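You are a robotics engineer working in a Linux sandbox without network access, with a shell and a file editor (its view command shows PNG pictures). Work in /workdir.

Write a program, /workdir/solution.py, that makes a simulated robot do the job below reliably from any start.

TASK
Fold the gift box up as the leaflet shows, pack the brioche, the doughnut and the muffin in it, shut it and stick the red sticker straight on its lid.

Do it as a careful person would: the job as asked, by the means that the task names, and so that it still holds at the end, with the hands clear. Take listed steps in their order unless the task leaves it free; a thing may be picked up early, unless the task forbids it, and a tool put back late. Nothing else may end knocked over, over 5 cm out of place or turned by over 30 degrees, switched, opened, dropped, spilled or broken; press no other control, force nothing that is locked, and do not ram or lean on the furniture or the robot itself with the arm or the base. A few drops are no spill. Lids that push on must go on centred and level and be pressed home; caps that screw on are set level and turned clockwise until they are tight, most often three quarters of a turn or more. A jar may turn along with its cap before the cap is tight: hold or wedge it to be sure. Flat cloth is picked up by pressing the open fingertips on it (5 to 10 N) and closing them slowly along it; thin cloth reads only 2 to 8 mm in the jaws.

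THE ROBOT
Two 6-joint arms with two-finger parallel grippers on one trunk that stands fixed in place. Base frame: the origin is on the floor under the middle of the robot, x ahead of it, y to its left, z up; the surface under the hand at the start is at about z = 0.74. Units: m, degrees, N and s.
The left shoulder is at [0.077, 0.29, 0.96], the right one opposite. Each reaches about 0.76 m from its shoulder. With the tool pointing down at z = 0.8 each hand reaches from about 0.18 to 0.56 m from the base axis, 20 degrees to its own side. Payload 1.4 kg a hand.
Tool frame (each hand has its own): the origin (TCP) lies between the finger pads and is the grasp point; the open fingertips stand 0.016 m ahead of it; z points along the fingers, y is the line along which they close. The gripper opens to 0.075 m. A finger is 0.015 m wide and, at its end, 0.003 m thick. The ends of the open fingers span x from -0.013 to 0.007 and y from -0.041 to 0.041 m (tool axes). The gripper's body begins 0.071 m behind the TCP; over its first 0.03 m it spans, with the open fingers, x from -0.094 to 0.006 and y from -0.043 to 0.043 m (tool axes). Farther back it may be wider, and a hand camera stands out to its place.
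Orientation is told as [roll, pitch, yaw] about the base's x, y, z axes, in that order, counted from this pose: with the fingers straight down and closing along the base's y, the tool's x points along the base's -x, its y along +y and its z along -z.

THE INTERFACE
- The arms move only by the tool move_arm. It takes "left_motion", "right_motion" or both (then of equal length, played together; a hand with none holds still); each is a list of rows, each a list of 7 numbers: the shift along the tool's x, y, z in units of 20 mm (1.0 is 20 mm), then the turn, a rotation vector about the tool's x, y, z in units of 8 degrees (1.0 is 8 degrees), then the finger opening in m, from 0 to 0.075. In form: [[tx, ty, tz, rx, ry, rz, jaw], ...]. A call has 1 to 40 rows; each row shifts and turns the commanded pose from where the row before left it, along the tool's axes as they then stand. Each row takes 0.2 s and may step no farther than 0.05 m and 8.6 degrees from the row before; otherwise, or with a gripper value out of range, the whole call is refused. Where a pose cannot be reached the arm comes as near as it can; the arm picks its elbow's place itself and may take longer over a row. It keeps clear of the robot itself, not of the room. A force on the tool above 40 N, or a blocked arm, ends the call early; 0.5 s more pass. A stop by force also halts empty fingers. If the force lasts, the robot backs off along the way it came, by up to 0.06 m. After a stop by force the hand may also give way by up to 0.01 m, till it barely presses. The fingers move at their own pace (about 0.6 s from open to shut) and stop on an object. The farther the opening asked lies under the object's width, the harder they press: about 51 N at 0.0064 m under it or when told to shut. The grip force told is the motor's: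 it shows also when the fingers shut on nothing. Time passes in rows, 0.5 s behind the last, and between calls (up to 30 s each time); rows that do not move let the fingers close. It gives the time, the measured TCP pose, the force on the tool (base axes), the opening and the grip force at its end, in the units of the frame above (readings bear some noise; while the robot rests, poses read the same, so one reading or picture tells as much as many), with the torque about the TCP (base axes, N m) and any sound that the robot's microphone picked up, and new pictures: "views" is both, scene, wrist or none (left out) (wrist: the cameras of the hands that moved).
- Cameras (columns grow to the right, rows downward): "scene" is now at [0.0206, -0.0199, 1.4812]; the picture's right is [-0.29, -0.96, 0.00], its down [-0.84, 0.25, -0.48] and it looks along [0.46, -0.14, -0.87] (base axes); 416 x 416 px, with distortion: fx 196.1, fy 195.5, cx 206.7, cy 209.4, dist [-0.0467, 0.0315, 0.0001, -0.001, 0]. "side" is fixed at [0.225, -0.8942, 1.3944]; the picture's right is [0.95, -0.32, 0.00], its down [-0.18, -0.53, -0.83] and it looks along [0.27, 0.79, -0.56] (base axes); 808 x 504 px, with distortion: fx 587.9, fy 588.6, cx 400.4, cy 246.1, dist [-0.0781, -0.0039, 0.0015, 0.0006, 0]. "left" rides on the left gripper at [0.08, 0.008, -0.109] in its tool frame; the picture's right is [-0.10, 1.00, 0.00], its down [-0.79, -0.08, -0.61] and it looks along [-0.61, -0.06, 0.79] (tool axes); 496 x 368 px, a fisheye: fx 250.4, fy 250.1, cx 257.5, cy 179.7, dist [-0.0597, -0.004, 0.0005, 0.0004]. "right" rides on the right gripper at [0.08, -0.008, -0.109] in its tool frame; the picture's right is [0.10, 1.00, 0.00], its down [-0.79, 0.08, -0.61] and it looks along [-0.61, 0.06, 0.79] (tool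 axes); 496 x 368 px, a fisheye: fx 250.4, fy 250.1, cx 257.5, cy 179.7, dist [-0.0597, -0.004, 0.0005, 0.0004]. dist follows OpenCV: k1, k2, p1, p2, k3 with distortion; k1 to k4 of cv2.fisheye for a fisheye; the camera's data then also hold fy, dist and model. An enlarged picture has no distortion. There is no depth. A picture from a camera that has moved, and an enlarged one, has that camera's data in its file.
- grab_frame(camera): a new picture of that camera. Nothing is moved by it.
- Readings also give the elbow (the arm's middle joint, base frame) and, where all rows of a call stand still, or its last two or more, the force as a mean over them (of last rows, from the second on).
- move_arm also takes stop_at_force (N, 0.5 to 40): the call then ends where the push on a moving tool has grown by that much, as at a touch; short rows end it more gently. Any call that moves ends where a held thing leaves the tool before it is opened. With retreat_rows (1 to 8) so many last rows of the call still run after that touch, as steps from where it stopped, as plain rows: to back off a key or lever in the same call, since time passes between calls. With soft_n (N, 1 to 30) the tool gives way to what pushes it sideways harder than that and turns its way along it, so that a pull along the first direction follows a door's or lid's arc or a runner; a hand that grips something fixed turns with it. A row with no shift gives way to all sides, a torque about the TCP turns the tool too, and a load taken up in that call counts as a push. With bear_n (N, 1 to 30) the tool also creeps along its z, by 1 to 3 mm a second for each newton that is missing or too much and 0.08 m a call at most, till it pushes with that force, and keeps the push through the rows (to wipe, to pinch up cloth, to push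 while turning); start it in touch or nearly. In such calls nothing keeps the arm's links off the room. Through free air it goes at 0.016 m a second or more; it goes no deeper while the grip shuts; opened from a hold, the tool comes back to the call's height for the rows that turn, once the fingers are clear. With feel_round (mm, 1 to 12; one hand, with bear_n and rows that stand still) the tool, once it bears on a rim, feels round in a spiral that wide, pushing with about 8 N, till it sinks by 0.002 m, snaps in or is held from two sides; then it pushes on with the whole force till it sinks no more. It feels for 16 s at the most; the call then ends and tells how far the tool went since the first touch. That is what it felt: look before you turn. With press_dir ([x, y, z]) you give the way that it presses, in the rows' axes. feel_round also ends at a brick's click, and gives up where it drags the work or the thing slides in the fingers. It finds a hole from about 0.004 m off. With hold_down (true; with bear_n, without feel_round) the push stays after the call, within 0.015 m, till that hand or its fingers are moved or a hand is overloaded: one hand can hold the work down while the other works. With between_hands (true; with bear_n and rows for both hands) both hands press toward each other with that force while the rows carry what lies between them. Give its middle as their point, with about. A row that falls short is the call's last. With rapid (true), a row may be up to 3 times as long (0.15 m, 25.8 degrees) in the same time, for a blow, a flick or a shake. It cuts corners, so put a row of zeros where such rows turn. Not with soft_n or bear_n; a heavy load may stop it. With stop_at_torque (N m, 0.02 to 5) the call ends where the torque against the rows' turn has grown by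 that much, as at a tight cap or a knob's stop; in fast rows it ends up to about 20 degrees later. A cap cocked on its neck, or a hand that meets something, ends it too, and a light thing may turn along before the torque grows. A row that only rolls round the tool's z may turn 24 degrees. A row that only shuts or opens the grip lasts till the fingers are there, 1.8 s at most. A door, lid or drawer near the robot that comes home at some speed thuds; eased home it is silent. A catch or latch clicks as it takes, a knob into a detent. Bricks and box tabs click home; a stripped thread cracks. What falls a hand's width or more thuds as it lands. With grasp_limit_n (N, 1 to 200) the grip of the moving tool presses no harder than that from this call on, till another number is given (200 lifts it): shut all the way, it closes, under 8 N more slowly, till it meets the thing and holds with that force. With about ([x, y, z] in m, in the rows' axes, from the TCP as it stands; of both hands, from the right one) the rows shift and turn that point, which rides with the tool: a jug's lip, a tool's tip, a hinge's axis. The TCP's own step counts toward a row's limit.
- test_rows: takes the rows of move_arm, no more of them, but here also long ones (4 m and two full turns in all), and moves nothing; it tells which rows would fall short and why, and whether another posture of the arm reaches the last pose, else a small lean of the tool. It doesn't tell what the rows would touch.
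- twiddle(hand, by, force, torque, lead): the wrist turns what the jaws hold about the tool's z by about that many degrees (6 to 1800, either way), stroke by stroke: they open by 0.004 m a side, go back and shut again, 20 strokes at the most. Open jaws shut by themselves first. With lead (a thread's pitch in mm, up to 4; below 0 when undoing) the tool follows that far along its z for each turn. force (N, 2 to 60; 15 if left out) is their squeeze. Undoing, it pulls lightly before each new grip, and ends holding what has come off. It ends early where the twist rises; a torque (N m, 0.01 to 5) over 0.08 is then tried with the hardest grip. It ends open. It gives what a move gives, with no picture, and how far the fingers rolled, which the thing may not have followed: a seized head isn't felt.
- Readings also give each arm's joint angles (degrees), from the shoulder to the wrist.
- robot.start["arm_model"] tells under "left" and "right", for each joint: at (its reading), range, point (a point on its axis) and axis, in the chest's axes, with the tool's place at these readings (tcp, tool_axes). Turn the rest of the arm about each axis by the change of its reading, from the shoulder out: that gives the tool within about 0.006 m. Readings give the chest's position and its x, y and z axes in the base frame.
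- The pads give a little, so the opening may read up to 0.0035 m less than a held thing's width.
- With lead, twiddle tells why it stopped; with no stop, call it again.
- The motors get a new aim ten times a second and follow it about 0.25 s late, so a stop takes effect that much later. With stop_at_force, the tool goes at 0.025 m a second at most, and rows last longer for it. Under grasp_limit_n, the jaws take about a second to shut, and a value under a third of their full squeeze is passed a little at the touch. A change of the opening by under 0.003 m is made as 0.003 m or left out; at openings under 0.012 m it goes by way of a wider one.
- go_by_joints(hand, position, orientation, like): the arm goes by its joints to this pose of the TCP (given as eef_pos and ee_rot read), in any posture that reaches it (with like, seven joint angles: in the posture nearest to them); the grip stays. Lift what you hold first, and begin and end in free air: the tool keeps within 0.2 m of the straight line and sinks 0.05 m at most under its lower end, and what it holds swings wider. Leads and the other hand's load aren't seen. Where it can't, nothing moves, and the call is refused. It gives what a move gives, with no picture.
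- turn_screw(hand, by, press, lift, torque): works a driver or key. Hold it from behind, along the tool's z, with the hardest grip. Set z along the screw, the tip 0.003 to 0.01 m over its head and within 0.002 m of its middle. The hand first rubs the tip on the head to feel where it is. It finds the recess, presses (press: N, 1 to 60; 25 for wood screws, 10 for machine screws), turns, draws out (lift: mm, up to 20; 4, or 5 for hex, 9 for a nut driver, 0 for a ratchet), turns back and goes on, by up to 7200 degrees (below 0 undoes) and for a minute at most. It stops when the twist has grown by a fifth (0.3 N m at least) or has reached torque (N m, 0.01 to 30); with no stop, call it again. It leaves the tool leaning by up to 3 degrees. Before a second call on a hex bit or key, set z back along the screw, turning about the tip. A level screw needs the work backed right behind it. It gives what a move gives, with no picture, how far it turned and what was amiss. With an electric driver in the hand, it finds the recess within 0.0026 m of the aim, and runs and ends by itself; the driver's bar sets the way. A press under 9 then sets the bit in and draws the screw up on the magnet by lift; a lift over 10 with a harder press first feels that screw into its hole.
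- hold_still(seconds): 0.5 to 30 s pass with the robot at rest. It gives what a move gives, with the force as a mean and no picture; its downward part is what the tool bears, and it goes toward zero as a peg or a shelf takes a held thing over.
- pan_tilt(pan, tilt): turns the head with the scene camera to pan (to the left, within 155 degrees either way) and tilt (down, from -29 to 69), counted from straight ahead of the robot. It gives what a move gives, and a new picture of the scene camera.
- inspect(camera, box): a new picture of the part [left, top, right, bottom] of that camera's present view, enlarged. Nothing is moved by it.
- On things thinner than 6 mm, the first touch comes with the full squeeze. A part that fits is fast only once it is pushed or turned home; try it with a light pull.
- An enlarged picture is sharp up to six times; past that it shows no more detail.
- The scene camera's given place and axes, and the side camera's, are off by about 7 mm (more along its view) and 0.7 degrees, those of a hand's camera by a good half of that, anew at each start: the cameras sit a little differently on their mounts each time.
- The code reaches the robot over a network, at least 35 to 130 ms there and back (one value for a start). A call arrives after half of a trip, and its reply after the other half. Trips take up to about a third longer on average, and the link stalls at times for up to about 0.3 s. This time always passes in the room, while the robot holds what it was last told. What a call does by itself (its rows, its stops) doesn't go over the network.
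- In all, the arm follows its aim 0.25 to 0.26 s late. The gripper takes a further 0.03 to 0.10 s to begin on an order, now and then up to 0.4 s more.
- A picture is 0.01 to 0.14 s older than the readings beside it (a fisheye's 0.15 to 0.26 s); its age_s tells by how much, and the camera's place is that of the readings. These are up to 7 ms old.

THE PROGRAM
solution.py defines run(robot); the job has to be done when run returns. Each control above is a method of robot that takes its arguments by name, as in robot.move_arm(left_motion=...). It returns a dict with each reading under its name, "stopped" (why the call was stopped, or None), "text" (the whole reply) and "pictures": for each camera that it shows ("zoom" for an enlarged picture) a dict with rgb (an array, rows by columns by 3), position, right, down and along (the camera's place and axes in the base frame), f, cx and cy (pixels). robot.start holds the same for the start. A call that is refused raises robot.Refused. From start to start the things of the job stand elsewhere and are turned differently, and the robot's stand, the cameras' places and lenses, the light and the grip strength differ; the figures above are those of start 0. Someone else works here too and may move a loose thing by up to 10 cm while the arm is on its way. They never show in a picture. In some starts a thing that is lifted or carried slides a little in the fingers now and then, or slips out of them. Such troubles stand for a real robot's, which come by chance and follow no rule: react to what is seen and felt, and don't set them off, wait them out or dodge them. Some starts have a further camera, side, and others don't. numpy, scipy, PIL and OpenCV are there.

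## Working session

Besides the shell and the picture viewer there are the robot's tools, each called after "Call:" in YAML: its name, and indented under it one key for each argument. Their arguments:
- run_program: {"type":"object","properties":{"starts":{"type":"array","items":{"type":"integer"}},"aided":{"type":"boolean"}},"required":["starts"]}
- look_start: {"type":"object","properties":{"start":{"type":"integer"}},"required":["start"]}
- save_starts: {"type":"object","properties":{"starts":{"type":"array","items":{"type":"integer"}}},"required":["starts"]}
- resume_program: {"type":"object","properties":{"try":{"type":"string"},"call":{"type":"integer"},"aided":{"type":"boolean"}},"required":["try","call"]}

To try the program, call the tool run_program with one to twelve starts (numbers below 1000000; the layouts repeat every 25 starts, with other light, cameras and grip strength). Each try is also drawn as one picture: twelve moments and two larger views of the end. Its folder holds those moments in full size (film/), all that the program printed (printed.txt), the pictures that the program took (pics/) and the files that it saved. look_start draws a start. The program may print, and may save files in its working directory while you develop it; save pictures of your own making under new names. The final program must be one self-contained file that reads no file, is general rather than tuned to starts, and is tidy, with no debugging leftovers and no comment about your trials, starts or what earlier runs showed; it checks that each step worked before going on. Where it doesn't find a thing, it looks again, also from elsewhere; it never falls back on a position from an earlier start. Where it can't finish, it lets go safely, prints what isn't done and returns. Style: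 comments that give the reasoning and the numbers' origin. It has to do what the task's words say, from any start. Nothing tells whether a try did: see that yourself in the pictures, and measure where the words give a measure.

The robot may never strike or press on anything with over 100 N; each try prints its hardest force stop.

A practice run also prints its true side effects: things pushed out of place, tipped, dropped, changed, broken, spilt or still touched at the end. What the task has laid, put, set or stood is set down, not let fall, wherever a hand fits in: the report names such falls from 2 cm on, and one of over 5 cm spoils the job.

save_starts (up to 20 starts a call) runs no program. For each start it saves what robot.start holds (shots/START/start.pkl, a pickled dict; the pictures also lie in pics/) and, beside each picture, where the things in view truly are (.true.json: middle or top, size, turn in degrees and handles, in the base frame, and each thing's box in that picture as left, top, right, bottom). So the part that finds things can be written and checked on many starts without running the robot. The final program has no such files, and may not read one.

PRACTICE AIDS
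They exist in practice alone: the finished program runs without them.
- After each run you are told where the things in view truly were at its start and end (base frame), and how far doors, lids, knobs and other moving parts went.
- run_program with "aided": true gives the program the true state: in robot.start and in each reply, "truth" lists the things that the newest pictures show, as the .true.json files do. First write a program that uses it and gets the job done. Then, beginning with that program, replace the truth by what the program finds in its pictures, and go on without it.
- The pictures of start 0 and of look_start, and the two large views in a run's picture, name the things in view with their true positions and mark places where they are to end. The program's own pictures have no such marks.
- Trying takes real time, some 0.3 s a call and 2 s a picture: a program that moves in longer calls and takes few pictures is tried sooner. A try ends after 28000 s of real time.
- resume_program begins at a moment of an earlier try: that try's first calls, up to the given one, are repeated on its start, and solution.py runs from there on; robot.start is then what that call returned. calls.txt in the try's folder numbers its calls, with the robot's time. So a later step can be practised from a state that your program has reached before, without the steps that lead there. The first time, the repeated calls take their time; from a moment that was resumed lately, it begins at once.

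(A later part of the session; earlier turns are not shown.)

```bash
cd /workdir && cat src/c_work.py src/d_move.py
```

```text
# ---------------------------------------------------------------- the robot as a whole

class Worker:
    """Moves the hands, looks, and keeps what is known of the table."""

    def __init__(self, robot):
        self.robot, self.state = robot, robot.start
        self.hands = {side: Hand(self, side) for side in (1, -1)}
        self.clicks = self.jolts = 0
        self.head_mount = np.eye(3), np.zeros(3)
        self.wide = self.box = self.sticker = self.edge = self.left_edge = None
        self.fixed = np.zeros((0, 3))
        # The places of the pastries that stand on the table, and the v of those in the box.
        self.pastries, self.packed = {}, {}

    def call(self, name, **arguments):
        try:
            reply = getattr(self.robot, name)(**arguments)
        except self.robot.Refused as why:
            raise Trouble(f"the robot refused {name}: {why}") from None
        if "left_eef_pos" in reply:
            self.state = reply
        self.clicks += "".join(re.findall(r"heard: (.*)", reply["text"])).count("click")
        return reply

    def wait(self, seconds):
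        self.call("hold_still", seconds=seconds)

    def move(self, goals, step=0.03, degrees=7.5, grip=None):
        """Takes one hand or both through their goals, in step. grip limits the squeeze."""
        before = {hand: (hand.command, hand.jaw, hand.goal) for hand in goals}
        rows, ends = {hand: [] for hand in goals}, []
        try:
            for stage in zip(*goals.values()):
                for hand, goal in zip(goals, stage):
                    rows[hand] += hand.rows_to(goal, step, degrees)
                ends.append(max(map(len, rows.values())))
                for hand in goals:
                    rows[hand] += [[0] * 6 + [hand.jaw]] * (ends[-1] - len(rows[hand]))
        except Trouble:
            for hand in goals:
                hand.command, hand.jaw, hand.goal = before[hand]
            raise
        for hand in goals:
            hand.limit = grip or hand.limit
        for start in range(0, ends[-1], 40):
            row = self.send({hand: rows[hand][start:start + 40] for hand in goals})
            if row is not None:
                stage = np.searchsorted(ends, start + row, "right")
                return self.move({hand: path[stage:] for hand, path in goals.items()}, step, degrees)

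    def send(self, rows):
        """Plays rows. Returns the row from which they have to be played again, if any."""
        motions = {hand.name + "_motion": np.array(part).tolist() for hand, part in rows.items()}
        reply = self.call("move_arm", grasp_limit_n=max(hand.limit for hand in rows), **motions)
        why = reply["stopped"] or "".join(re.findall(r".*out of reach.*", reply["text"]))
        if not why:
            self.jolts = 0
            return None
        row = int((re.findall(r"row (\d+)", why) or [1])[0]) - 1
        for hand, part in rows.items():
            hand.jaw = part[row][6]
            hand.restart()
        # Neither a panel that slides between the fingers nor a jolt to the holding hand is a reason to give up.
        self.jolts += 1
        harmless = "left the tool" in why or not any(f"{hand.name} hand" in why for hand in rows)
        jolted = {hand: hand.goal for hand in self.hands.values() if hand not in rows and f"{hand.name} hand" in why}
        for hand in jolted:
            hand.restart()
        if self.jolts > 6 or not harmless:
            raise Trouble(f"an arm stopped: {why}")
        for hand, goal in jolted.items():
            hand.move(goal)
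        return row

    def obstacles(self):
        ring = [(0.03 * cos(angle), 0.03 * sin(angle), z) for angle in range(0, 360, 45) for z in (-0.015, 0.015)]
        return np.vstack([self.fixed, *(place + ring for place in self.pastries.values())])

    def room(self, hand):
        other = self.hands[-hand.side]
        centres, radii = arm_balls(other.side, other.q(), other.jaw)
        points = self.obstacles() if self.box is None else np.vstack([self.box.surface(), self.obstacles()])
        # The robot refuses to bring its arms within some 15 mm of each other.
        return Room(points, (centres, radii + 0.015))

    def park(self, hand, y=0.42):
        """Takes a hand out of the other's way, and out of the head camera's."""
        goal = Aim(vec(0.28, y * hand.side, 0.98), tool(W - 0.3 * U, V), hand.jaw)
        if np.linalg.norm(hand.goal.p - goal.p) > 0.02:
            hand.travel(goal)

    def release(self):
        """Stops pushing, lets go, and takes both hands clear."""
        for hand in self.hands.values():
            hand.lag, hand.holding = np.zeros(6), False
            with suppress(Trouble):
                hand.move(Aim(*hand.pose(), hand.jaw))
                if hand.pose()[0][2] < 0.94:
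                    hand.grip(min(75, hand.width() * 1000 + 22))
                    hand.move(hand.goal.backed(0.03), step=0.01)
            with suppress(Trouble):
                hand.move(hand.goal.moved(0.03 * W), step=0.015)
        for hand in self.hands.values():
            with suppress(Trouble):
                self.park(hand)

    def balls(self):
        """Both arms as balls, to tell what they hide."""
        arms = []
        for side, hand in self.hands.items():
            q = joints(side, *hand.pose())
            arms.append(arm_balls(side, hand.q() if np.isnan(q).any() else q, hand.width()))
        return np.vstack([centres for centres, _ in arms]), np.hstack([radii for _, radii in arms])

    def tool_view(self, hand, crop=None):
        """A picture of the hand's camera, in the tool's axes."""
        if crop is None:
            view = View(self.call("grab_frame", camera=hand.name)["pictures"][hand.name])
        else:
            view = View(self.call("inspect", camera=hand.name, box=[int(n) for n in crop])["pictures"]["zoom"])
        p, R = hand.reading()
        return view.move(R.T, -R.T @ p)

    def hand_view(self, hand):
        p, R = hand.pose()
        return self.tool_view(hand).move(*hand.mount).move(R, p)

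    def head_view(self, centre, half):
        """An enlarged picture of the head camera, which shows so many m round a place."""
        size = np.clip(half * self.wide.focal[0] / np.linalg.norm(centre - self.wide.p), 35, 200)
        middle = np.clip(self.wide.project(centre), size, len(self.wide.rgb) - 1 - size)
        crop = [int(n) for n in (*middle - size, *middle + size)]
        return View(self.call("inspect", camera="scene", box=crop)["pictures"]["zoom"]).move(*self.head_mount)

    def calibrate(self, hand):
        """Finds from the open fingertips, dark over the bright card, how the camera sits on the hand."""
        # The corner of each fingertip that stands out in the picture, in the tool's axes.
        tips = np.array([(0.0055, k * (hand.width() / 2 + 0.0015), 0.016) for k in (-1, 1)])
        column, row = self.tool_view(hand).project(tips.mean(0))
        view = self.tool_view(hand, (column - 100, row - 74, column + 100, row + 74))
        grey = cv2.GaussianBlur(view.rgb.max(2).astype(np.float32), (0, 0), 0.8)
        size, found = int(0.016 * view.focal[0] / 0.15), []
        for column, row in np.round(view.project(tips)).astype(int):
            left, top = max(0, column - size), max(0, row - size)
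            patch = grey[top:row + int(1.5 * size), left:column + size]
            bright, dark = np.percentile(patch[:size // 3], 30), np.percentile(patch[-size // 2:], 15)
            finger = (patch < min((bright + dark) / 2, 1.5 * dark + 15)).astype(np.uint8)
            count, labels, stats, _ = cv2.connectedComponentsWithStats(finger)
            if count < 2:
                return
            rows, columns = np.nonzero(labels == 1 + np.argmax(stats[1:, 4]))
            found.append((left + columns[rows < rows.min() + size / 14].mean(), top + rows.min() - 0.5))
        rays, gap = view.rays(found), tips[1] - tips[0]
        normal = unit(np.cross(*rays))
        seen_gap = unit(gap - normal * (gap @ normal)) * np.linalg.norm(gap)
        depth = np.linalg.lstsq(np.c_[-rays[0], rays[1]], seen_gap, rcond=None)[0][0]
        R = turn(np.cross(unit(seen_gap), unit(gap)))
        place = tips[0] - R @ (depth * rays[0])
        self.note(f"mount {hand.name} {(place - view.p) * 1000} {np.degrees(rotvec(R))}")
        if np.linalg.norm(place - view.p) < 0.018:
            hand.mount, hand.calibrated = (R, place - R @ view.p), True

    def calibrate_hands(self):
        """Calibrates each hand's camera that still needs it, if the hand reaches over the flat blank."""
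        for side, hand in self.hands.items():
            goals = []
            for u, v, yaw in product((10, 50, 90), (-25, 0, 25), np.arange(-60, 31, 15) * side):
                R = rot(W, yaw) @ tool(W - 0.2 * U, V)
                # The camera looks past the fingertips at a spot that lies this far beyond them.
                goals.append(Aim(self.box.world((u, v, 90)) - rot(W, yaw) @ vec(0.07, 0, 0), R, 0.075))
            margins = joint_margin(joints(side, np.array([goal.p for goal in goals]), np.array([goal.R for goal in goals])))
            if not hand.calibrated and margins.max() > 8:
                self.park(self.hands[-side])
                hand.travel(goals[np.argmax(margins)])
                self.calibrate(hand)
                self.look(hand)

    def look(self, hand, **ranges):
        """Corrects where the hand is thought to be, and some hinges, by a picture of the box."""
        view, H = self.hand_view(hand), hand.error_map(hand.q())
        # Friction leaves the arm somewhere else after each move, and the light box is easily nudged.
        doubt = hand.doubt + np.diag(np.r_[[0] * 6, [0.004] * 3, [0.01] * 3]**2)
        before = H @ doubt @ H.T
        box, twist, after, share = match_box(view, self.box, self.balls(), hand.pose()[0], before, ranges)
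        self.note_look(hand, view, box, twist, after, share, ranges)
        if share < 0.4:
            raise Trouble(f"the {hand.name} camera does not find the box")
        gain = doubt @ H.T @ np.linalg.inv(before)
        hand.error = hand.error - gain @ twist
        hand.doubt = doubt - gain @ (before - after[:6, :6]) @ gain.T
        self.box.angles.update({name: box.angles[name] for name in ranges})

    def approach(self, hand, goal, back=0.03, **ranges):
        """Travels to just short of the goal, and checks there where the hand truly is."""
        hand.travel(goal.backed(back))
        self.look(hand, **ranges)

    def survey(self, **ranges):
        """Finds the box, and some hinges, with the head camera; with the hands out of the way, if need be."""
        for attempt in range(3):
            if attempt:
                for hand in self.hands.values():
                    if not hand.holding:
                        self.park(hand)
            surface = self.box.surface()
            centre = (surface.min(0) + surface.max(0)) / 2
            view, balls = self.head_view(centre, np.abs(surface - centre).max() + 0.05 * (attempt + 1)), self.balls()
            box = search_box(view, self.box, balls, range(-40, 41, 5), 0.14) if attempt == 2 else self.box
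            doubt = np.diag(vec(0.012, 0.012, 0.002, 0.008, 0.008, 0.06)**2)
            box, _, after, share = match_box(view, box, balls, box.p, doubt, ranges)
            self.note_survey(view, box, after, share, ranges)
            if share > 0.65 and (np.sqrt(np.diag(after)[[0, 1, 5]]) < (0.0012, 0.0012, 0.008)).all():
                angles = {**self.box.angles, **{name: box.angles[name] for name in ranges}}
                # The fit may have the box a little above or below the table, along the line of sight.
                place = view.p + (box.p - view.p) * (TABLE - view.p[2]) / (box.p[2] - view.p[2])
                self.box = Box(rot(W, heading(box.R)), place, angles)
                return
        raise Trouble("the head camera does not find the box")

    def find_blank(self):
        """The first sight of the blank. As it lies flat on the table, it also shows how the camera sits."""
        self.head_mount, balls = (np.eye(3), np.zeros(3)), self.balls()
        middle = Box(np.eye(3), vec(0.4, 0, TABLE))
        box = search_box(self.head_view(middle.p, 0.55), middle, balls, range(-180, 180, 6), 0.3)
        view = self.head_view(box.world((50, 0, 0)), 0.3)
        box, _, _, share = match_box(view, box, balls, view.p, np.diag(vec(0.02, 0.02, 0.009, 0.01, 0.01, 0.08)**2), {})
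        if share < 0.6:
            raise Trouble("the head camera does not find the blank")
        R = turn(np.cross(box.R[:, 2], W))
        place = view.p + R @ (box.p - view.p)
        self.head_mount = R, view.p - R @ view.p + (TABLE - place[2]) * W
        self.box = Box(rot(W, heading(R @ box.R)), vec(*place[:2], TABLE))

    def find_pastries(self):
        for hand in self.hands.values():
            if not hand.holding:
                self.park(hand)
        self.pastries, self.packed = {}, {}
        centre = vec(self.edge + 0.2, self.left_edge - 0.3, TABLE + 0.024)
        for half in (0.33, 0.55):
            view = self.head_view(centre, half)
            for name in PASTRIES.keys() - self.pastries.keys() - self.packed.keys():
                place, score = find_pastry(view, name, centre, half)
                u, v, _ = self.box.local(place)
                self.note_pastry(view, name, place, score)
                if score > 0.4 and self.box.angles["back"] > 60 and abs(u) < 50 and abs(v) < 110:
                    self.packed[name] = v
                elif score > 0.4:
                    self.pastries[name] = place
            if len(self.pastries) + len(self.packed) == len(PASTRIES):
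                return

    def find_sticker(self):
        """The sticker lies level on its feeder, 75 mm above the table. The right arm may hide it."""
        centre = vec(0.4, -0.38, TABLE + 0.075)
        self.park(self.hands[1])
        for y in (0.42, 0.05, 0.56):
            self.park(self.hands[-1], y)
            frame = search_sticker(self.head_view(centre, 0.25), centre, 0.3)
            if frame is not None:
                frame, share = fit_sticker(self.head_view(frame.p, 0.1), frame, self.balls(), (0.005, 0.005, 0.002), (1, 1, 4))
                if share > 0.7 and not hidden(self.wide.p, frame.world(sticker_outline()[0]), self.balls()).any():
                    self.sticker = Box(rot(W, heading(frame.R)), frame.p)
                    return
        raise Trouble("the head camera does not find the sticker")

    def get_bearings(self):
        self.wide = View(self.call("pan_tilt", pan=0, tilt=64)["pictures"]["scene"])
        for hand in self.hands.values():
            self.park(hand)
        self.find_blank()
        self.edge, self.left_edge, self.fixed = map_table(self.head_view(vec(0.48, -0.05, TABLE), 0.55))
        self.find_pastries()
        if len(self.pastries) < len(PASTRIES):
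            raise Trouble("the head camera does not find all the pastries")
        self.find_sticker()
        # The feeder reaches 110 mm beyond the sticker. What stands farther right is kept off by a wall.
        feeder = self.sticker.world(np.mgrid[-35:111:14.5, -60:61:15, -75:1:25].reshape(3, -1).T)
        wall = np.mgrid[0.1:0.7:0.02, 0:1, 0:0.17:0.02].reshape(3, -1).T + vec(0, self.sticker.p[1] - 0.18, TABLE)
        self.fixed = np.vstack([self.fixed, feeder, wall])
        self.calibrate_hands()


# ---------------------------------------------------------------- moving the pastries and the box

def leaning(side, outward, forward=0, camera=-1):
    """Tool axes with the jaws along the box's u and the camera inward (1: outward). The hand leans
    out to its side, and toward the lid, by so many degrees."""
    return rot(V, forward) @ rot(U, -side * outward) @ tool(W, camera * side * U)


def pastry_aim(place, yaw, height=0, jaw=34):
    """The hand round a pastry. It leans by 35 degrees, which keeps it clear of the open lid."""
    return Aim(vec(*place[:2], TABLE + 0.021 + height / 1000), rot(W, yaw) @ rot(V, -35) @ tool(W, V), jaw / 1000)


def hold_aim(box, side, jaw=0):
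    """The upright front wall in the jaws, 30 mm deep, on the hand's own side."""
    return aim(box, box.on("front", -78, 55 * side, front=87), leaning(side, 25, -3, 1), jaw)


class Mover(Worker):
    def best_yaw(self, *places):
        """The direction from which the left hand takes a pastry best at all these places, and its margin."""
        yaws = np.arange(-120, 46, 15)
        goals = [pastry_aim(place, yaw, height) for yaw in yaws for place in places for height in (12, 65)]
        q = joints(1, np.array([goal.p for goal in goals]), np.array([goal.R for goal in goals]))
        margins = np.minimum(ease(1, q, 0.07, self.room(self.hands[1])), 20).reshape(len(yaws), -1).min(1)
        best = np.argmax(margins - np.abs(yaws + 15) / 20)
        return yaws[best], margins[best]

    def take(self, name, *later):
        hand, place = self.hands[1], self.pastries.pop(name)

        def spot(half):
            view = self.hand_view(hand)
            seen, score = find_pastry(view, name, vec(*place[:2], TABLE + 0.022), half)
            self.note_pastry(view, name, seen, score)
            if score < 0.4:
                raise Trouble(f"the left camera does not find the {name}")
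            return seen

        for _ in range(3):
            yaw = self.best_yaw(place, *later)[0]
            hand.travel(pastry_aim(place, yaw, 60, 72))
            place, expected = spot(0.11), place
            if np.linalg.norm(place - expected) < 0.03:
                break
        hand.move(pastry_aim(place, yaw, 28, 72))
        hand.settle()
        place = spot(0.02)
        hand.move(pastry_aim(place, yaw, 28, 72), pastry_aim(place, yaw, 0, 72), step=0.012)
        hand.settle()
        # A pastry of 50 mm pushes back with about 1 N at 34 mm, far under what dents it.
        hand.grip(34, 4)
        self.note(f"taken {name} {yaw}", hand, name)
        hand.move(pastry_aim(place, yaw, 45), step=0.012)
        return place, yaw

    def set_down(self, place, yaw, floor=0):
        hand = self.hands[1]
        hand.move(pastry_aim(place, yaw, floor + 12), step=0.02)
        hand.settle()
        hand.move(pastry_aim(place, yaw, floor), step=0.008)
        hand.settle(tolerance=0.003, rounds=1)
        self.note("put", hand, "pastry")
        hand.grip(58, 4)
        hand.move(pastry_aim(place, yaw, 70, 58), step=0.02)

    def put_aside(self, name, gap, work):
        """Takes a pastry to a spot with a wide gap, far to the left and not in line with the work."""
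        place = self.pastries.pop(name)
        spots = np.mgrid[self.edge + 0.045:0.66:0.015, 0:self.left_edge - 0.042:0.008, place[2]:1].reshape(3, -1).T
        spots[:, 1] += self.left_edge - 0.042 - spots[:, 1].max()
        clear = np.minimum(gap(spots), cKDTree(self.obstacles()).query(spots)[0] - 0.025)
        cost = np.maximum(30 - 1000 * clear, 0)**2 / 100 - 25 * spots[:, 1] - 15 * np.minimum(np.abs(spots[:, 0] - work.p[0]), 0.16)
        reach = [joint_margin(joints(1, spots + 0.04 * W, pastry_aim(place, yaw).R)) for yaw in (-90, -45, 0)]
        spots = spots[np.argsort(cost + 99 * (np.max(reach, 0) < 12))[:90:2]]
        spot = next((spot for spot in spots if self.best_yaw(place, spot)[1] > 4), spots[0])
        self.pastries[name] = place
        yaw = self.take(name, spot)[1]
        self.hands[1].move(pastry_aim(spot, yaw, 45))
        self.set_down(spot, yaw)
        self.find_pastries()

    def shape(self, **angles):
        return Box(ORIGIN.R, ORIGIN.p, {**self.box.angles, **angles})

    def station(self, shape, aims):
        return find_station(self.box, shape, aims, self.obstacles(), self.edge)

    def make_room(self, shape, aims):
        """The best place for the box, once the pastries that are in the way have been put aside."""
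        target, cost = self.station(shape, aims)
        best, least = find_station(self.box, shape, aims, self.fixed, self.edge)
        if np.isinf(least):
            raise Trouble("there is no place on the table where the hands reach all that they must")
        # Moving pastries is only worth it for some 10 degrees or mm of margin.
        target = best if cost > least + 6 else target
        self.note(f"station {target.p[:2] * 1000} {heading(target.R):.0f} cost {cost:.1f} free {least:.1f}")
        swept = [place.p + footprint(shape) @ place.R.T for place in route(self.box, target, shape, self.fixed)]
        tree = cKDTree(np.vstack(swept)[:, :2])
        goals = [(side, goal.carried(ORIGIN, target)) for side, goal in aims]
        arms = [arm_balls(side, joints(side, goal.p, goal.R), goal.jaw) for side, goal in goals]
        centres, radii = np.vstack([centres for centres, _ in arms]), np.hstack([radii for _, radii in arms])

        def gap(places):
            from_hands = np.nanmin(np.linalg.norm(places[:, None] - centres, axis=-1) - radii, 1)
            return np.minimum(tree.query(places[:, :2])[0], from_hands) - 0.028

        for name in sorted(self.pastries, key=lambda name: -self.pastries[name][0]) * 2:
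            if name in self.pastries and gap(self.pastries[name][None])[0] < 0.008:
                self.let_go(self.hands[1])
                self.put_aside(name, gap, target)
        return target

    def pinch(self, hand, limit=200):
        """Shuts the jaws on the card, which is 1.5 mm thick and reads 1.2 to 2."""
        hand.grip(0, limit)
        self.check_grip(hand)

    def check_grip(self, hand):
        if not 0.0007 < hand.width() < 0.004:
            hand.holding = False
            raise Trouble(f"the {hand.name} hand does not have the card")

    def hold(self, hand):
        """Takes the box by its front wall."""
        if hand.holding:
            return
        self.let_go(self.hands[-hand.side])
        self.park(self.hands[-hand.side])
        self.approach(hand, hold_aim(self.box, hand.side, 40), 0.045, front=(60, 100))
        hand.move(hold_aim(self.box, hand.side, 40))
        hand.settle()
        self.pinch(hand)
        hand.holding, self.box.angles["front"] = True, 87
        self.note("holding", hand)

    def let_go(self, hand):
        if hand.holding:
            hand.lag, hand.holding = np.zeros(6), False
            hand.move(hand.goal.backed(0))
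            hand.grip(40)
            hand.move(hand.goal.backed(0.045))
            self.park(hand)
            self.survey()

    def carry(self, hand, target, shape):
        """Takes the box, which the hand holds, to another place, 4 mm above the table."""
        box, held = self.box, hand.goal
        if same_place(box, target):
            return
        places = route(box, target, shape, self.obstacles())
        hand.move(*[held.carried(box, place).moved(0.004 * W) for place in places], held.carried(box, target))
        hand.settle([W])
        self.box = Box(target.R, target.p, box.angles)
        self.note(f"carried {target.p[:2] * 1000} {heading(target.R):.0f}", hand)
        self.check_grip(hand)

    def move_box(self, holder, shape, aims):
        """Sets the box where the hands reach the aims, and leaves it in the holder's grip."""
        target = self.make_room(shape, [*aims, (holder.side, hold_aim(shape, holder.side))])
        self.hold(holder)
        self.carry(holder, target, shape)
```

```bash
cd /workdir && cat src/e_walls.py src/f_sides.py
```

```text
# ---------------------------------------------------------------- the front and back walls
#
# A crease springs back by a good third, so each panel is bent far beyond where it is to stay:
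# held at an angle for some seconds, it comes to rest at 0.63 times (angle - 7).

def pinch_aim(box, side, roll, press=0):
    """One fingertip presses on the base while the other pad carries the front wall's edge up."""
    now = box.angles["front"]
    inner = 70 - 56.2 * cos(now)
    # The edge keeps its place on the pad, since the pad's friction is far above the wall's slope.
    angle = roll + np.degrees(np.arcsin(min(0.95, sin(now) + inner / 56.2 * sin(roll))))
    jaw = inner * cos(roll) + 56.2 * cos(angle - roll)
    R = tool(sin(roll) * U + cos(roll) * W, side * U)
    return aim(box, (inner - 52, 35 * side, 1.5), R, jaw, side, -press * W)


def tipping_aim(box, side, tip_up, front, depth=32, jaw=0, press=0):
    """The front wall so many mm deep in the jaws, while the base is tipped up about the back crease."""
    hinge, tipped = 52 * U, rot(V, tip_up)
    R = tipped @ rot(V, front) @ tool(-cos(38) * U + sin(38) * side * V, side * W)
    tip = hinge + tipped @ (box.on("front", depth - 108, 100 * side, front=front) - hinge)
    return aim(box, tip, R, jaw, 0, -press * W, at=hinge + 30 * U + 90 * side * V)


def pin_aim(box, side, force=0):
    """Shut fingers press the back wall on the table, leaning out of the front wall's way."""
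    return aim(box, (84, 98 * side, 1.5), tool(W + 0.5 * side * V, -side * U), 0, 0, -force * W)


def tipped_up(box, back):
    """The box whose lid lies where that of this flat blank does, and whose base is tipped up."""
    return Box(box.R @ rot(V, back), box.world(52 * U - 52 * rot(V, back) @ U), {"back": back})


def raising_aims(side):
    return [(side, pinch_aim(ORIGIN, side, 32)), (side, tipping_aim(ORIGIN, side, 0, 66, jaw=62).backed(0.03)),
            (side, tipping_aim(ORIGIN, side, 78, 26)), (side, tipping_aim(ORIGIN, side, 55, 0, 74, 75)),
            (-side, pin_aim(ORIGIN, -side))]


class Walls(Mover):
    def slide(self, target):
        """Drags the flat blank towards a place under a fingertip of each hand, by 50 degrees at most."""
        box, room = self.box, Room(self.obstacles())
        places = route(box, target, ORIGIN, self.obstacles())[:14]
        p, R = np.array([place.p for place in places]), np.array([place.R for place in places])

        def presses(side, spot, lean):
            tips = p + R @ vec(*spot, 1.5) / 1000
            axes = tool(W + lean * unit(vec(0.06, 0.3 * side, TABLE) - tips.mean(0)), rot(W, 20 * side) @ V)
            # The soft arm has to be told of the table's friction, or it would stay 20 mm behind.
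            pushes = [-6 * W] + [-6 * W + 4 * unit(b - a + 1e-9) for a, b in zip(tips, tips[1:])]
            lever = axes @ fingertip(0, 0)
            path = [Aim(tip - lever, axes, 0, np.r_[push, np.cross(lever, push)]) for tip, push in zip(tips, pushes)]
            return path, min(15, ease(side, joints(side, tips - lever, axes), 0, room).min()) - 8 * lean

        def merit(pair):
            (left, left_ease), (right, right_ease) = pair
            apart = min(a.p[1] - b.p[1] for a, b in zip(left, right))
            return min(left_ease, right_ease, (apart - 0.19) * 300) + 10 * np.linalg.norm(left[0].p - right[0].p)

        # A big panel would spread the push to its corners, where the table's friction has more lever.
        spots = [(u, k * v) for u, v in ((-78, 135), (78, 135), (0, 145), (0, 203), (165, 128)) for k in (1, -1)]
        options = [[presses(side, spot, lean) for spot in spots for lean in (0.15, 0.4, 0.7)] for side in self.hands]
        best = max(product(*options), key=merit)
        paths = {hand: path for hand, (path, _) in zip(self.hands.values(), best)}
        self.note(f"spots {[box.local(path[0].p)[:2].round() for path in paths.values()]} {merit(best):.0f}")
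        self.park(self.hands[-1])
        for hand, path in paths.items():
            self.approach(hand, path[0], 0.025)
            hand.move(path[0].backed(0.008))
            hand.settle()
        self.move({hand: [path[0].backed(0), *path] for hand, path in paths.items()}, step=0.015)
        self.box = places[-1]
        self.note("slid", self.hands[1])
        self.move({hand: [path[-1].moved(0.04 * W)] for hand, path in paths.items()}, step=0.015)
        self.survey()

    def lift_front(self, hand):
        """One lift of the front wall, from over it. Each leaves it higher, so that the next gets a better grip."""
        box, side = self.box, hand.side
        flat = box.angles["front"] < 5
        start = pinch_aim(box, side, 0).moved(-0.0025 * box.R[:, 0]).opened(0.075)
        tips = box.local(start.p) - 16 * W
        # On the flat blank the push goes to the outer fingertip too, which has to get under the edge.
        hand.move(aim(box, tips, box.R.T @ start.R, 75, 0, -24 * W, at=tips + (15 if flat else 33) * U), step=0.01)
        hand.grip(0, 9)
        self.note("shut", hand)
        hand.move(*[pinch_aim(box, side, roll, 22).opened(0) for roll in np.linspace(0, 22 if flat else 36, 8)[1:]], step=0.01)
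        self.note("rolled", hand)
        if not flat:
            self.wait(2)
        hand.jaw = min(0.075, hand.width() + 0.003)
        hand.move(hand.goal.moved(0.005 * W).opened(hand.jaw), start.moved(0.05 * W + 0.005 * box.R[:, 0]))
        self.survey(front=(0, 75))

    def raise_front(self):
        self.survey(front=(0, 75))
        side = min(self.hands, key=lambda side: find_station(self.box, ORIGIN, raising_aims(side), self.fixed, self.edge)[1])
        for _ in range(7):
            target = self.make_room(ORIGIN, raising_aims(side))
            if same_place(target, self.box):
                break
            self.slide(target)
        self.calibrate_hands()
        hand = self.hands[side]
        self.park(self.hands[-side])
        for lifts in range(12):
            # From 26 degrees on a finger fits under the wall; more is safer.
            if self.box.angles["front"] > (40 if lifts < 6 else 26):
                return hand
            over = lambda: pinch_aim(self.box, side, 0).moved(-0.0025 * self.box.R[:, 0]).opened(0.075)
            self.approach(hand, over(), front=(0, 75))
            hand.move(over().backed(0.008))
            hand.settle()
            self.look(hand)
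            self.lift_front(hand)
        raise Trouble("the front wall stays down")

    def raise_back(self, hand):
        """Nothing gets a grip on the flat lid, so the base is turned over it, by the front wall."""
        box, side, other = self.box, hand.side, self.hands[-hand.side]
        at = lambda *args, **more: tipping_aim(box, side, *args, **more)
        self.park(hand)
        self.approach(other, pin_aim(box, -side), 0.025)
        other.move(pin_aim(box, -side).backed(0.006))
        other.settle()
        other.move(pin_aim(box, -side), pin_aim(box, -side, 12), step=0.01)
        start = at(0, 66, jaw=62).moved(box.R @ vec(-0.004, 0, -0.002))
        self.approach(hand, start)
        hand.move(start)
        hand.settle()
        hand.move(at(0, 66), step=0.002, grip=15)
        self.pinch(hand)
        self.note("grasped", hand)
        hand.move(at(12, 66), at(28, 57), at(45, 46), at(62, 36), at(78, 26), step=0.015)
        hand.settle(most=3)
        self.wait(3)
        self.note("first", hand)
        self.check_grip(hand)
        # The front crease would give before the back one goes farther, so the jaws now take the base with it.
        hand.lag = np.zeros(6)
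        hand.move(at(60, 30), at(42, 33))
        hand.grip(75)
        hand.move(at(55, 0, 74, 75), step=0.015)
        hand.settle()
        self.note("deep", hand)
        self.pinch(hand, 15)
        hand.move(at(70, 0, 74), grip=200)
        self.note("70", hand)
        other.move(other.goal.backed(0.03), step=0.015)
        self.box = tipped_up(box, 70)
        self.park(other)
        self.box = box
        hand.move(at(88, 0, 74))
        lying = tipped_up(ORIGIN, 90)
        self.carry(hand, self.station(lying, [(side, tipping_aim(ORIGIN, side, k, 0, 74)) for k in (88, 153)])[0], lying)
        box = self.box
        hand.move(at(95, 0, 74, press=6), at(120, 0, 74, press=6), at(140, 0, 74, press=8), at(151, 0, 74, press=9))
        hand.settle([W], 5, 0.004, 1)
        self.wait(6)
        self.note("held", hand)
        hand.lag = np.zeros(6)
        hand.move(at(120, 0, 74, press=4), at(90, 0, 74, press=1))
        hand.grip(60)
        self.note("open", hand)
        hand.move(at(88, 15, 32, 60), step=0.015)
        self.pinch(hand)
        self.note("shallow", hand)
        aims = [(side, tipping_aim(ORIGIN, side, *angles)) for angles in ((88, 0), (0, 88), (0, 136))]
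        self.carry(hand, self.station(Box(ORIGIN.R, ORIGIN.p, {"front": 88, "back": 30}), aims)[0], lying)
        box = self.box
        hand.move(at(60, 30), at(30, 60), at(0, 88, press=3), step=0.02)
        hand.settle([W])
        self.note("down", hand)
        hand.move(at(0, 100, press=5), at(0, 118, press=6), at(0, 136, press=7))
        hand.settle([W], 4, 0.003, 1)
        self.wait(5)
        self.note("over", hand)
        hand.lag = np.zeros(6)
        hand.move(at(0, 110, press=4), at(0, 82, press=1))
        hand.grip(40)
        hand.move(hand.goal.moved(0.045 * W))
        box.angles.update(front=80, back=63, lid=3)
        self.park(hand)
        self.survey(back=(30, 90), front=(45, 100), lid=(-9, 24))
        if self.box.angles["back"] < 50 or self.box.angles["front"] < 65:
            raise Trouble("the front and back walls do not stand")


# ---------------------------------------------------------------- the ears and the side walls

def ear_aim(box, side, wall, angle, off=5, force=0):
    """Shut fingers on the outside of an ear, 34 mm from its crease. At the back ear the hand leans
    out round the lid's wing, and then away from the lid."""
    name, end = f"{wall}_ear{SIDE_NAME[side]}", 1 if wall == "back" else -1
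    height = np.interp(angle, (40, 130), (30, 15))
    tip, onward = (box.on(name, end * (52 + height), 147.5 * side, lift, **{name: angle}) for lift in (-off, 1 - off))
    if wall == "back":
        R = leaning(side, np.interp(angle, (40, 110), (38, 20)), np.interp(angle, (10, 100), (0, -23)))
    else:
        R = leaning(side, 22, np.interp(angle, (60, 145), (-12, 4)))
    return aim(box, tip, R, 0, 0, force * (onward - tip))


def nudge_aim(box, side, back, off=5):
    """Shut fingers behind the top of the open lid."""
    return aim(box, box.on("tuck", 238, 70 * side, -off, back=back, lid=0, tuck=0), leaning(side, 25), 0)


def flap_aim(box, side, v, z, lean, jaw=0, push=(0, 0, 0)):
    """The outer fingertip at a place beside the box, with the jaws across the side wall."""
    R = rot(U, -side * lean) @ rot(V, -25) @ tool(W, V)
    return aim(box, (-15, v * side, z), R, jaw, side, vec(*push) * (1, side, 1))


class Sides(Walls):
    def fold_ear(self, hand, wall):
        box, side = self.box, hand.side
        name = f"{wall}_ear{SIDE_NAME[side]}"
        self.approach(hand, ear_aim(box, side, wall, 0, 16), 0.04, back=(50, 95))
        hand.move(ear_aim(box, side, wall, 0, 16))
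        hand.settle()
        goals = []
        for angle in np.linspace(10, 150, 11):
            if wall == "back":
                # The push on the back ear first draws its wall upright and in the end leans it back.
                box.angles["back"] = np.interp(angle, (10, 40, 100, 150), (78, 86, 86, 80))
            goals.append(ear_aim(box, side, wall, angle, force=0.5 + angle / 120))
        hand.move(*goals, step=0.012)
        hand.settle()
        self.wait(4)
        self.note(name, hand)
        hand.lag = np.zeros(6)
        hand.move(*[ear_aim(box, side, wall, angle) for angle in (130, 110, 90, 70)], step=0.015)
        hand.move(hand.goal.backed(0.05))
        box.angles[name] = 86
        self.look(hand, back=(50, 95), **{name: (0, 100)})

    def draw_lid(self, hand):
        """The lid's weight has opened the back wall, whose ear would then prop up the side's top."""
        box, side = self.box, hand.side
        start = nudge_aim(box, side, box.angles["back"], 22)
        hand.travel(start.moved(0.04 * W))
        hand.move(start, *[nudge_aim(box, side, k) for k in (85, 92, 100)], step=0.012)
        hand.settle()
        self.note("drawn", hand)
        hand.move(nudge_aim(box, side, 83, 12), nudge_aim(box, side, 83, 12).moved(0.04 * W), step=0.012)
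        box.angles.update(back=83, lid=6)

    def roll_side(self, hand):
        """The holder tilts the box, so that a finger gets under the flap; that finger then raises the
        outer wall, while the other one curls the rest over the ears."""
        box, side, holder = self.box, hand.side, self.hands[-hand.side]
        at = lambda *args, **more: flap_aim(box, side, *args, **more)
        held, pivot, R = holder.goal, box.world((0, -116 * side, 0)), rot(box.R[:, 0], 7 * side)
        self.approach(hand, at(255, 16, 50), 0.02)
        holder.move(held.carried(box, Box(R @ box.R, pivot + R @ (box.p - pivot))))
        holder.settle([W], 3)
        hand.move(at(255, 14, 50))
        hand.settle()
        self.note("tilted", holder)
        hand.move(at(200, 14, 50), step=0.015)
        holder.lag = np.zeros(6)
        holder.move(*[held.backed(0)] * 3, held.pushing(-18 * W))
        self.note("under", hand)
        hand.move(at(180, 34, 50), at(174, 38, 50, 48), at(151, 42, 52, 48), step=0.008)
        self.note("up", hand)
        hand.move(at(120, 42, 52, 48, (0, -2, 0)), step=0.008)
        hand.move(*[at(119, 42, lean, 40 + lean / 6, (0, -1.5, -1)) for lean in (38, 25, 12, 0)], degrees=4)
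        hand.settle()
        self.note("over", hand)
        hand.move(at(118, 38, 0, 32), at(118, 30, 0, 26), at(118, 15, 0, 26), step=0.005)

    def lock_side(self, hand, clicks):
        """Squeezes the inner wall upright and wipes it down, till both its tabs have clicked home."""
        at = lambda *args, **more: flap_aim(self.box, hand.side, *args, **more)
        self.note("low", hand)
        hand.grip(0, 30)
        self.note("squeezed", hand)
        hand.grip(12)
        hand.move(at(118, 32, 0, 12))
        hand.grip(0, 15)
        for z, force in ((30, 8), (26, 14), (22, 16), (20, 19), (18, 22)):
            if self.clicks >= clicks + 2:
                break
            hand.move(at(113.5, z, 0, 0, (0, 0, -force)), step=0.01)
            self.note("pushed", hand)
        hand.move(hand.goal.backed(0))
        hand.grip(26)

    def build_side(self, hand):
        side, holder, s = hand.side, self.hands[-hand.side], SIDE_NAME[hand.side]
        upright = self.shape(back=85)
        aims = [ear_aim(upright, side, wall, angle) for wall in ("back", "front") for angle in (0, 80, 150)]
        aims += [flap_aim(upright, side, *place) for place in ((272, 28, 50), (255, 14, 50), (120, 42, 50))]
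        aims += [flap_aim(upright, side, 117, 14, 0, 0, (0, 0, -20)), nudge_aim(upright, side, 75, 22).moved(0.04 * W)]
        self.move_box(holder, upright, [(side, goal) for goal in aims])
        holder.move(holder.goal.pushing(-18 * W))
        self.survey()
        for wall in ("back", "front") * 2:
            if self.box.angles[f"{wall}_ear{s}"] < 70:
                self.fold_ear(hand, wall)
        if min(self.box.angles["back_ear" + s], self.box.angles["front_ear" + s]) < 60:
            raise Trouble(f"the {hand.name} ears do not stay in")
        if self.box.angles["back"] < 84:
            self.draw_lid(hand)
        clicks = self.clicks
        self.roll_side(hand)
        self.lock_side(hand, clicks)
        if self.clicks < clicks + 2:
            hand.move(flap_aim(self.box, side, 118, 15, 0, 26), step=0.005)
            self.lock_side(hand, clicks)
        hand.move(hand.goal.moved(0.07 * W))
        self.note("rest", hand)
        if self.clicks < clicks + 2:
            raise Trouble(f"the {hand.name} side does not click home")
        self.box.angles.update({name + s: 90 for name in ("outer", "top", "inner", "front_ear", "back_ear")}, front=89, back=88, lid=0)
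        self.park(hand)
```

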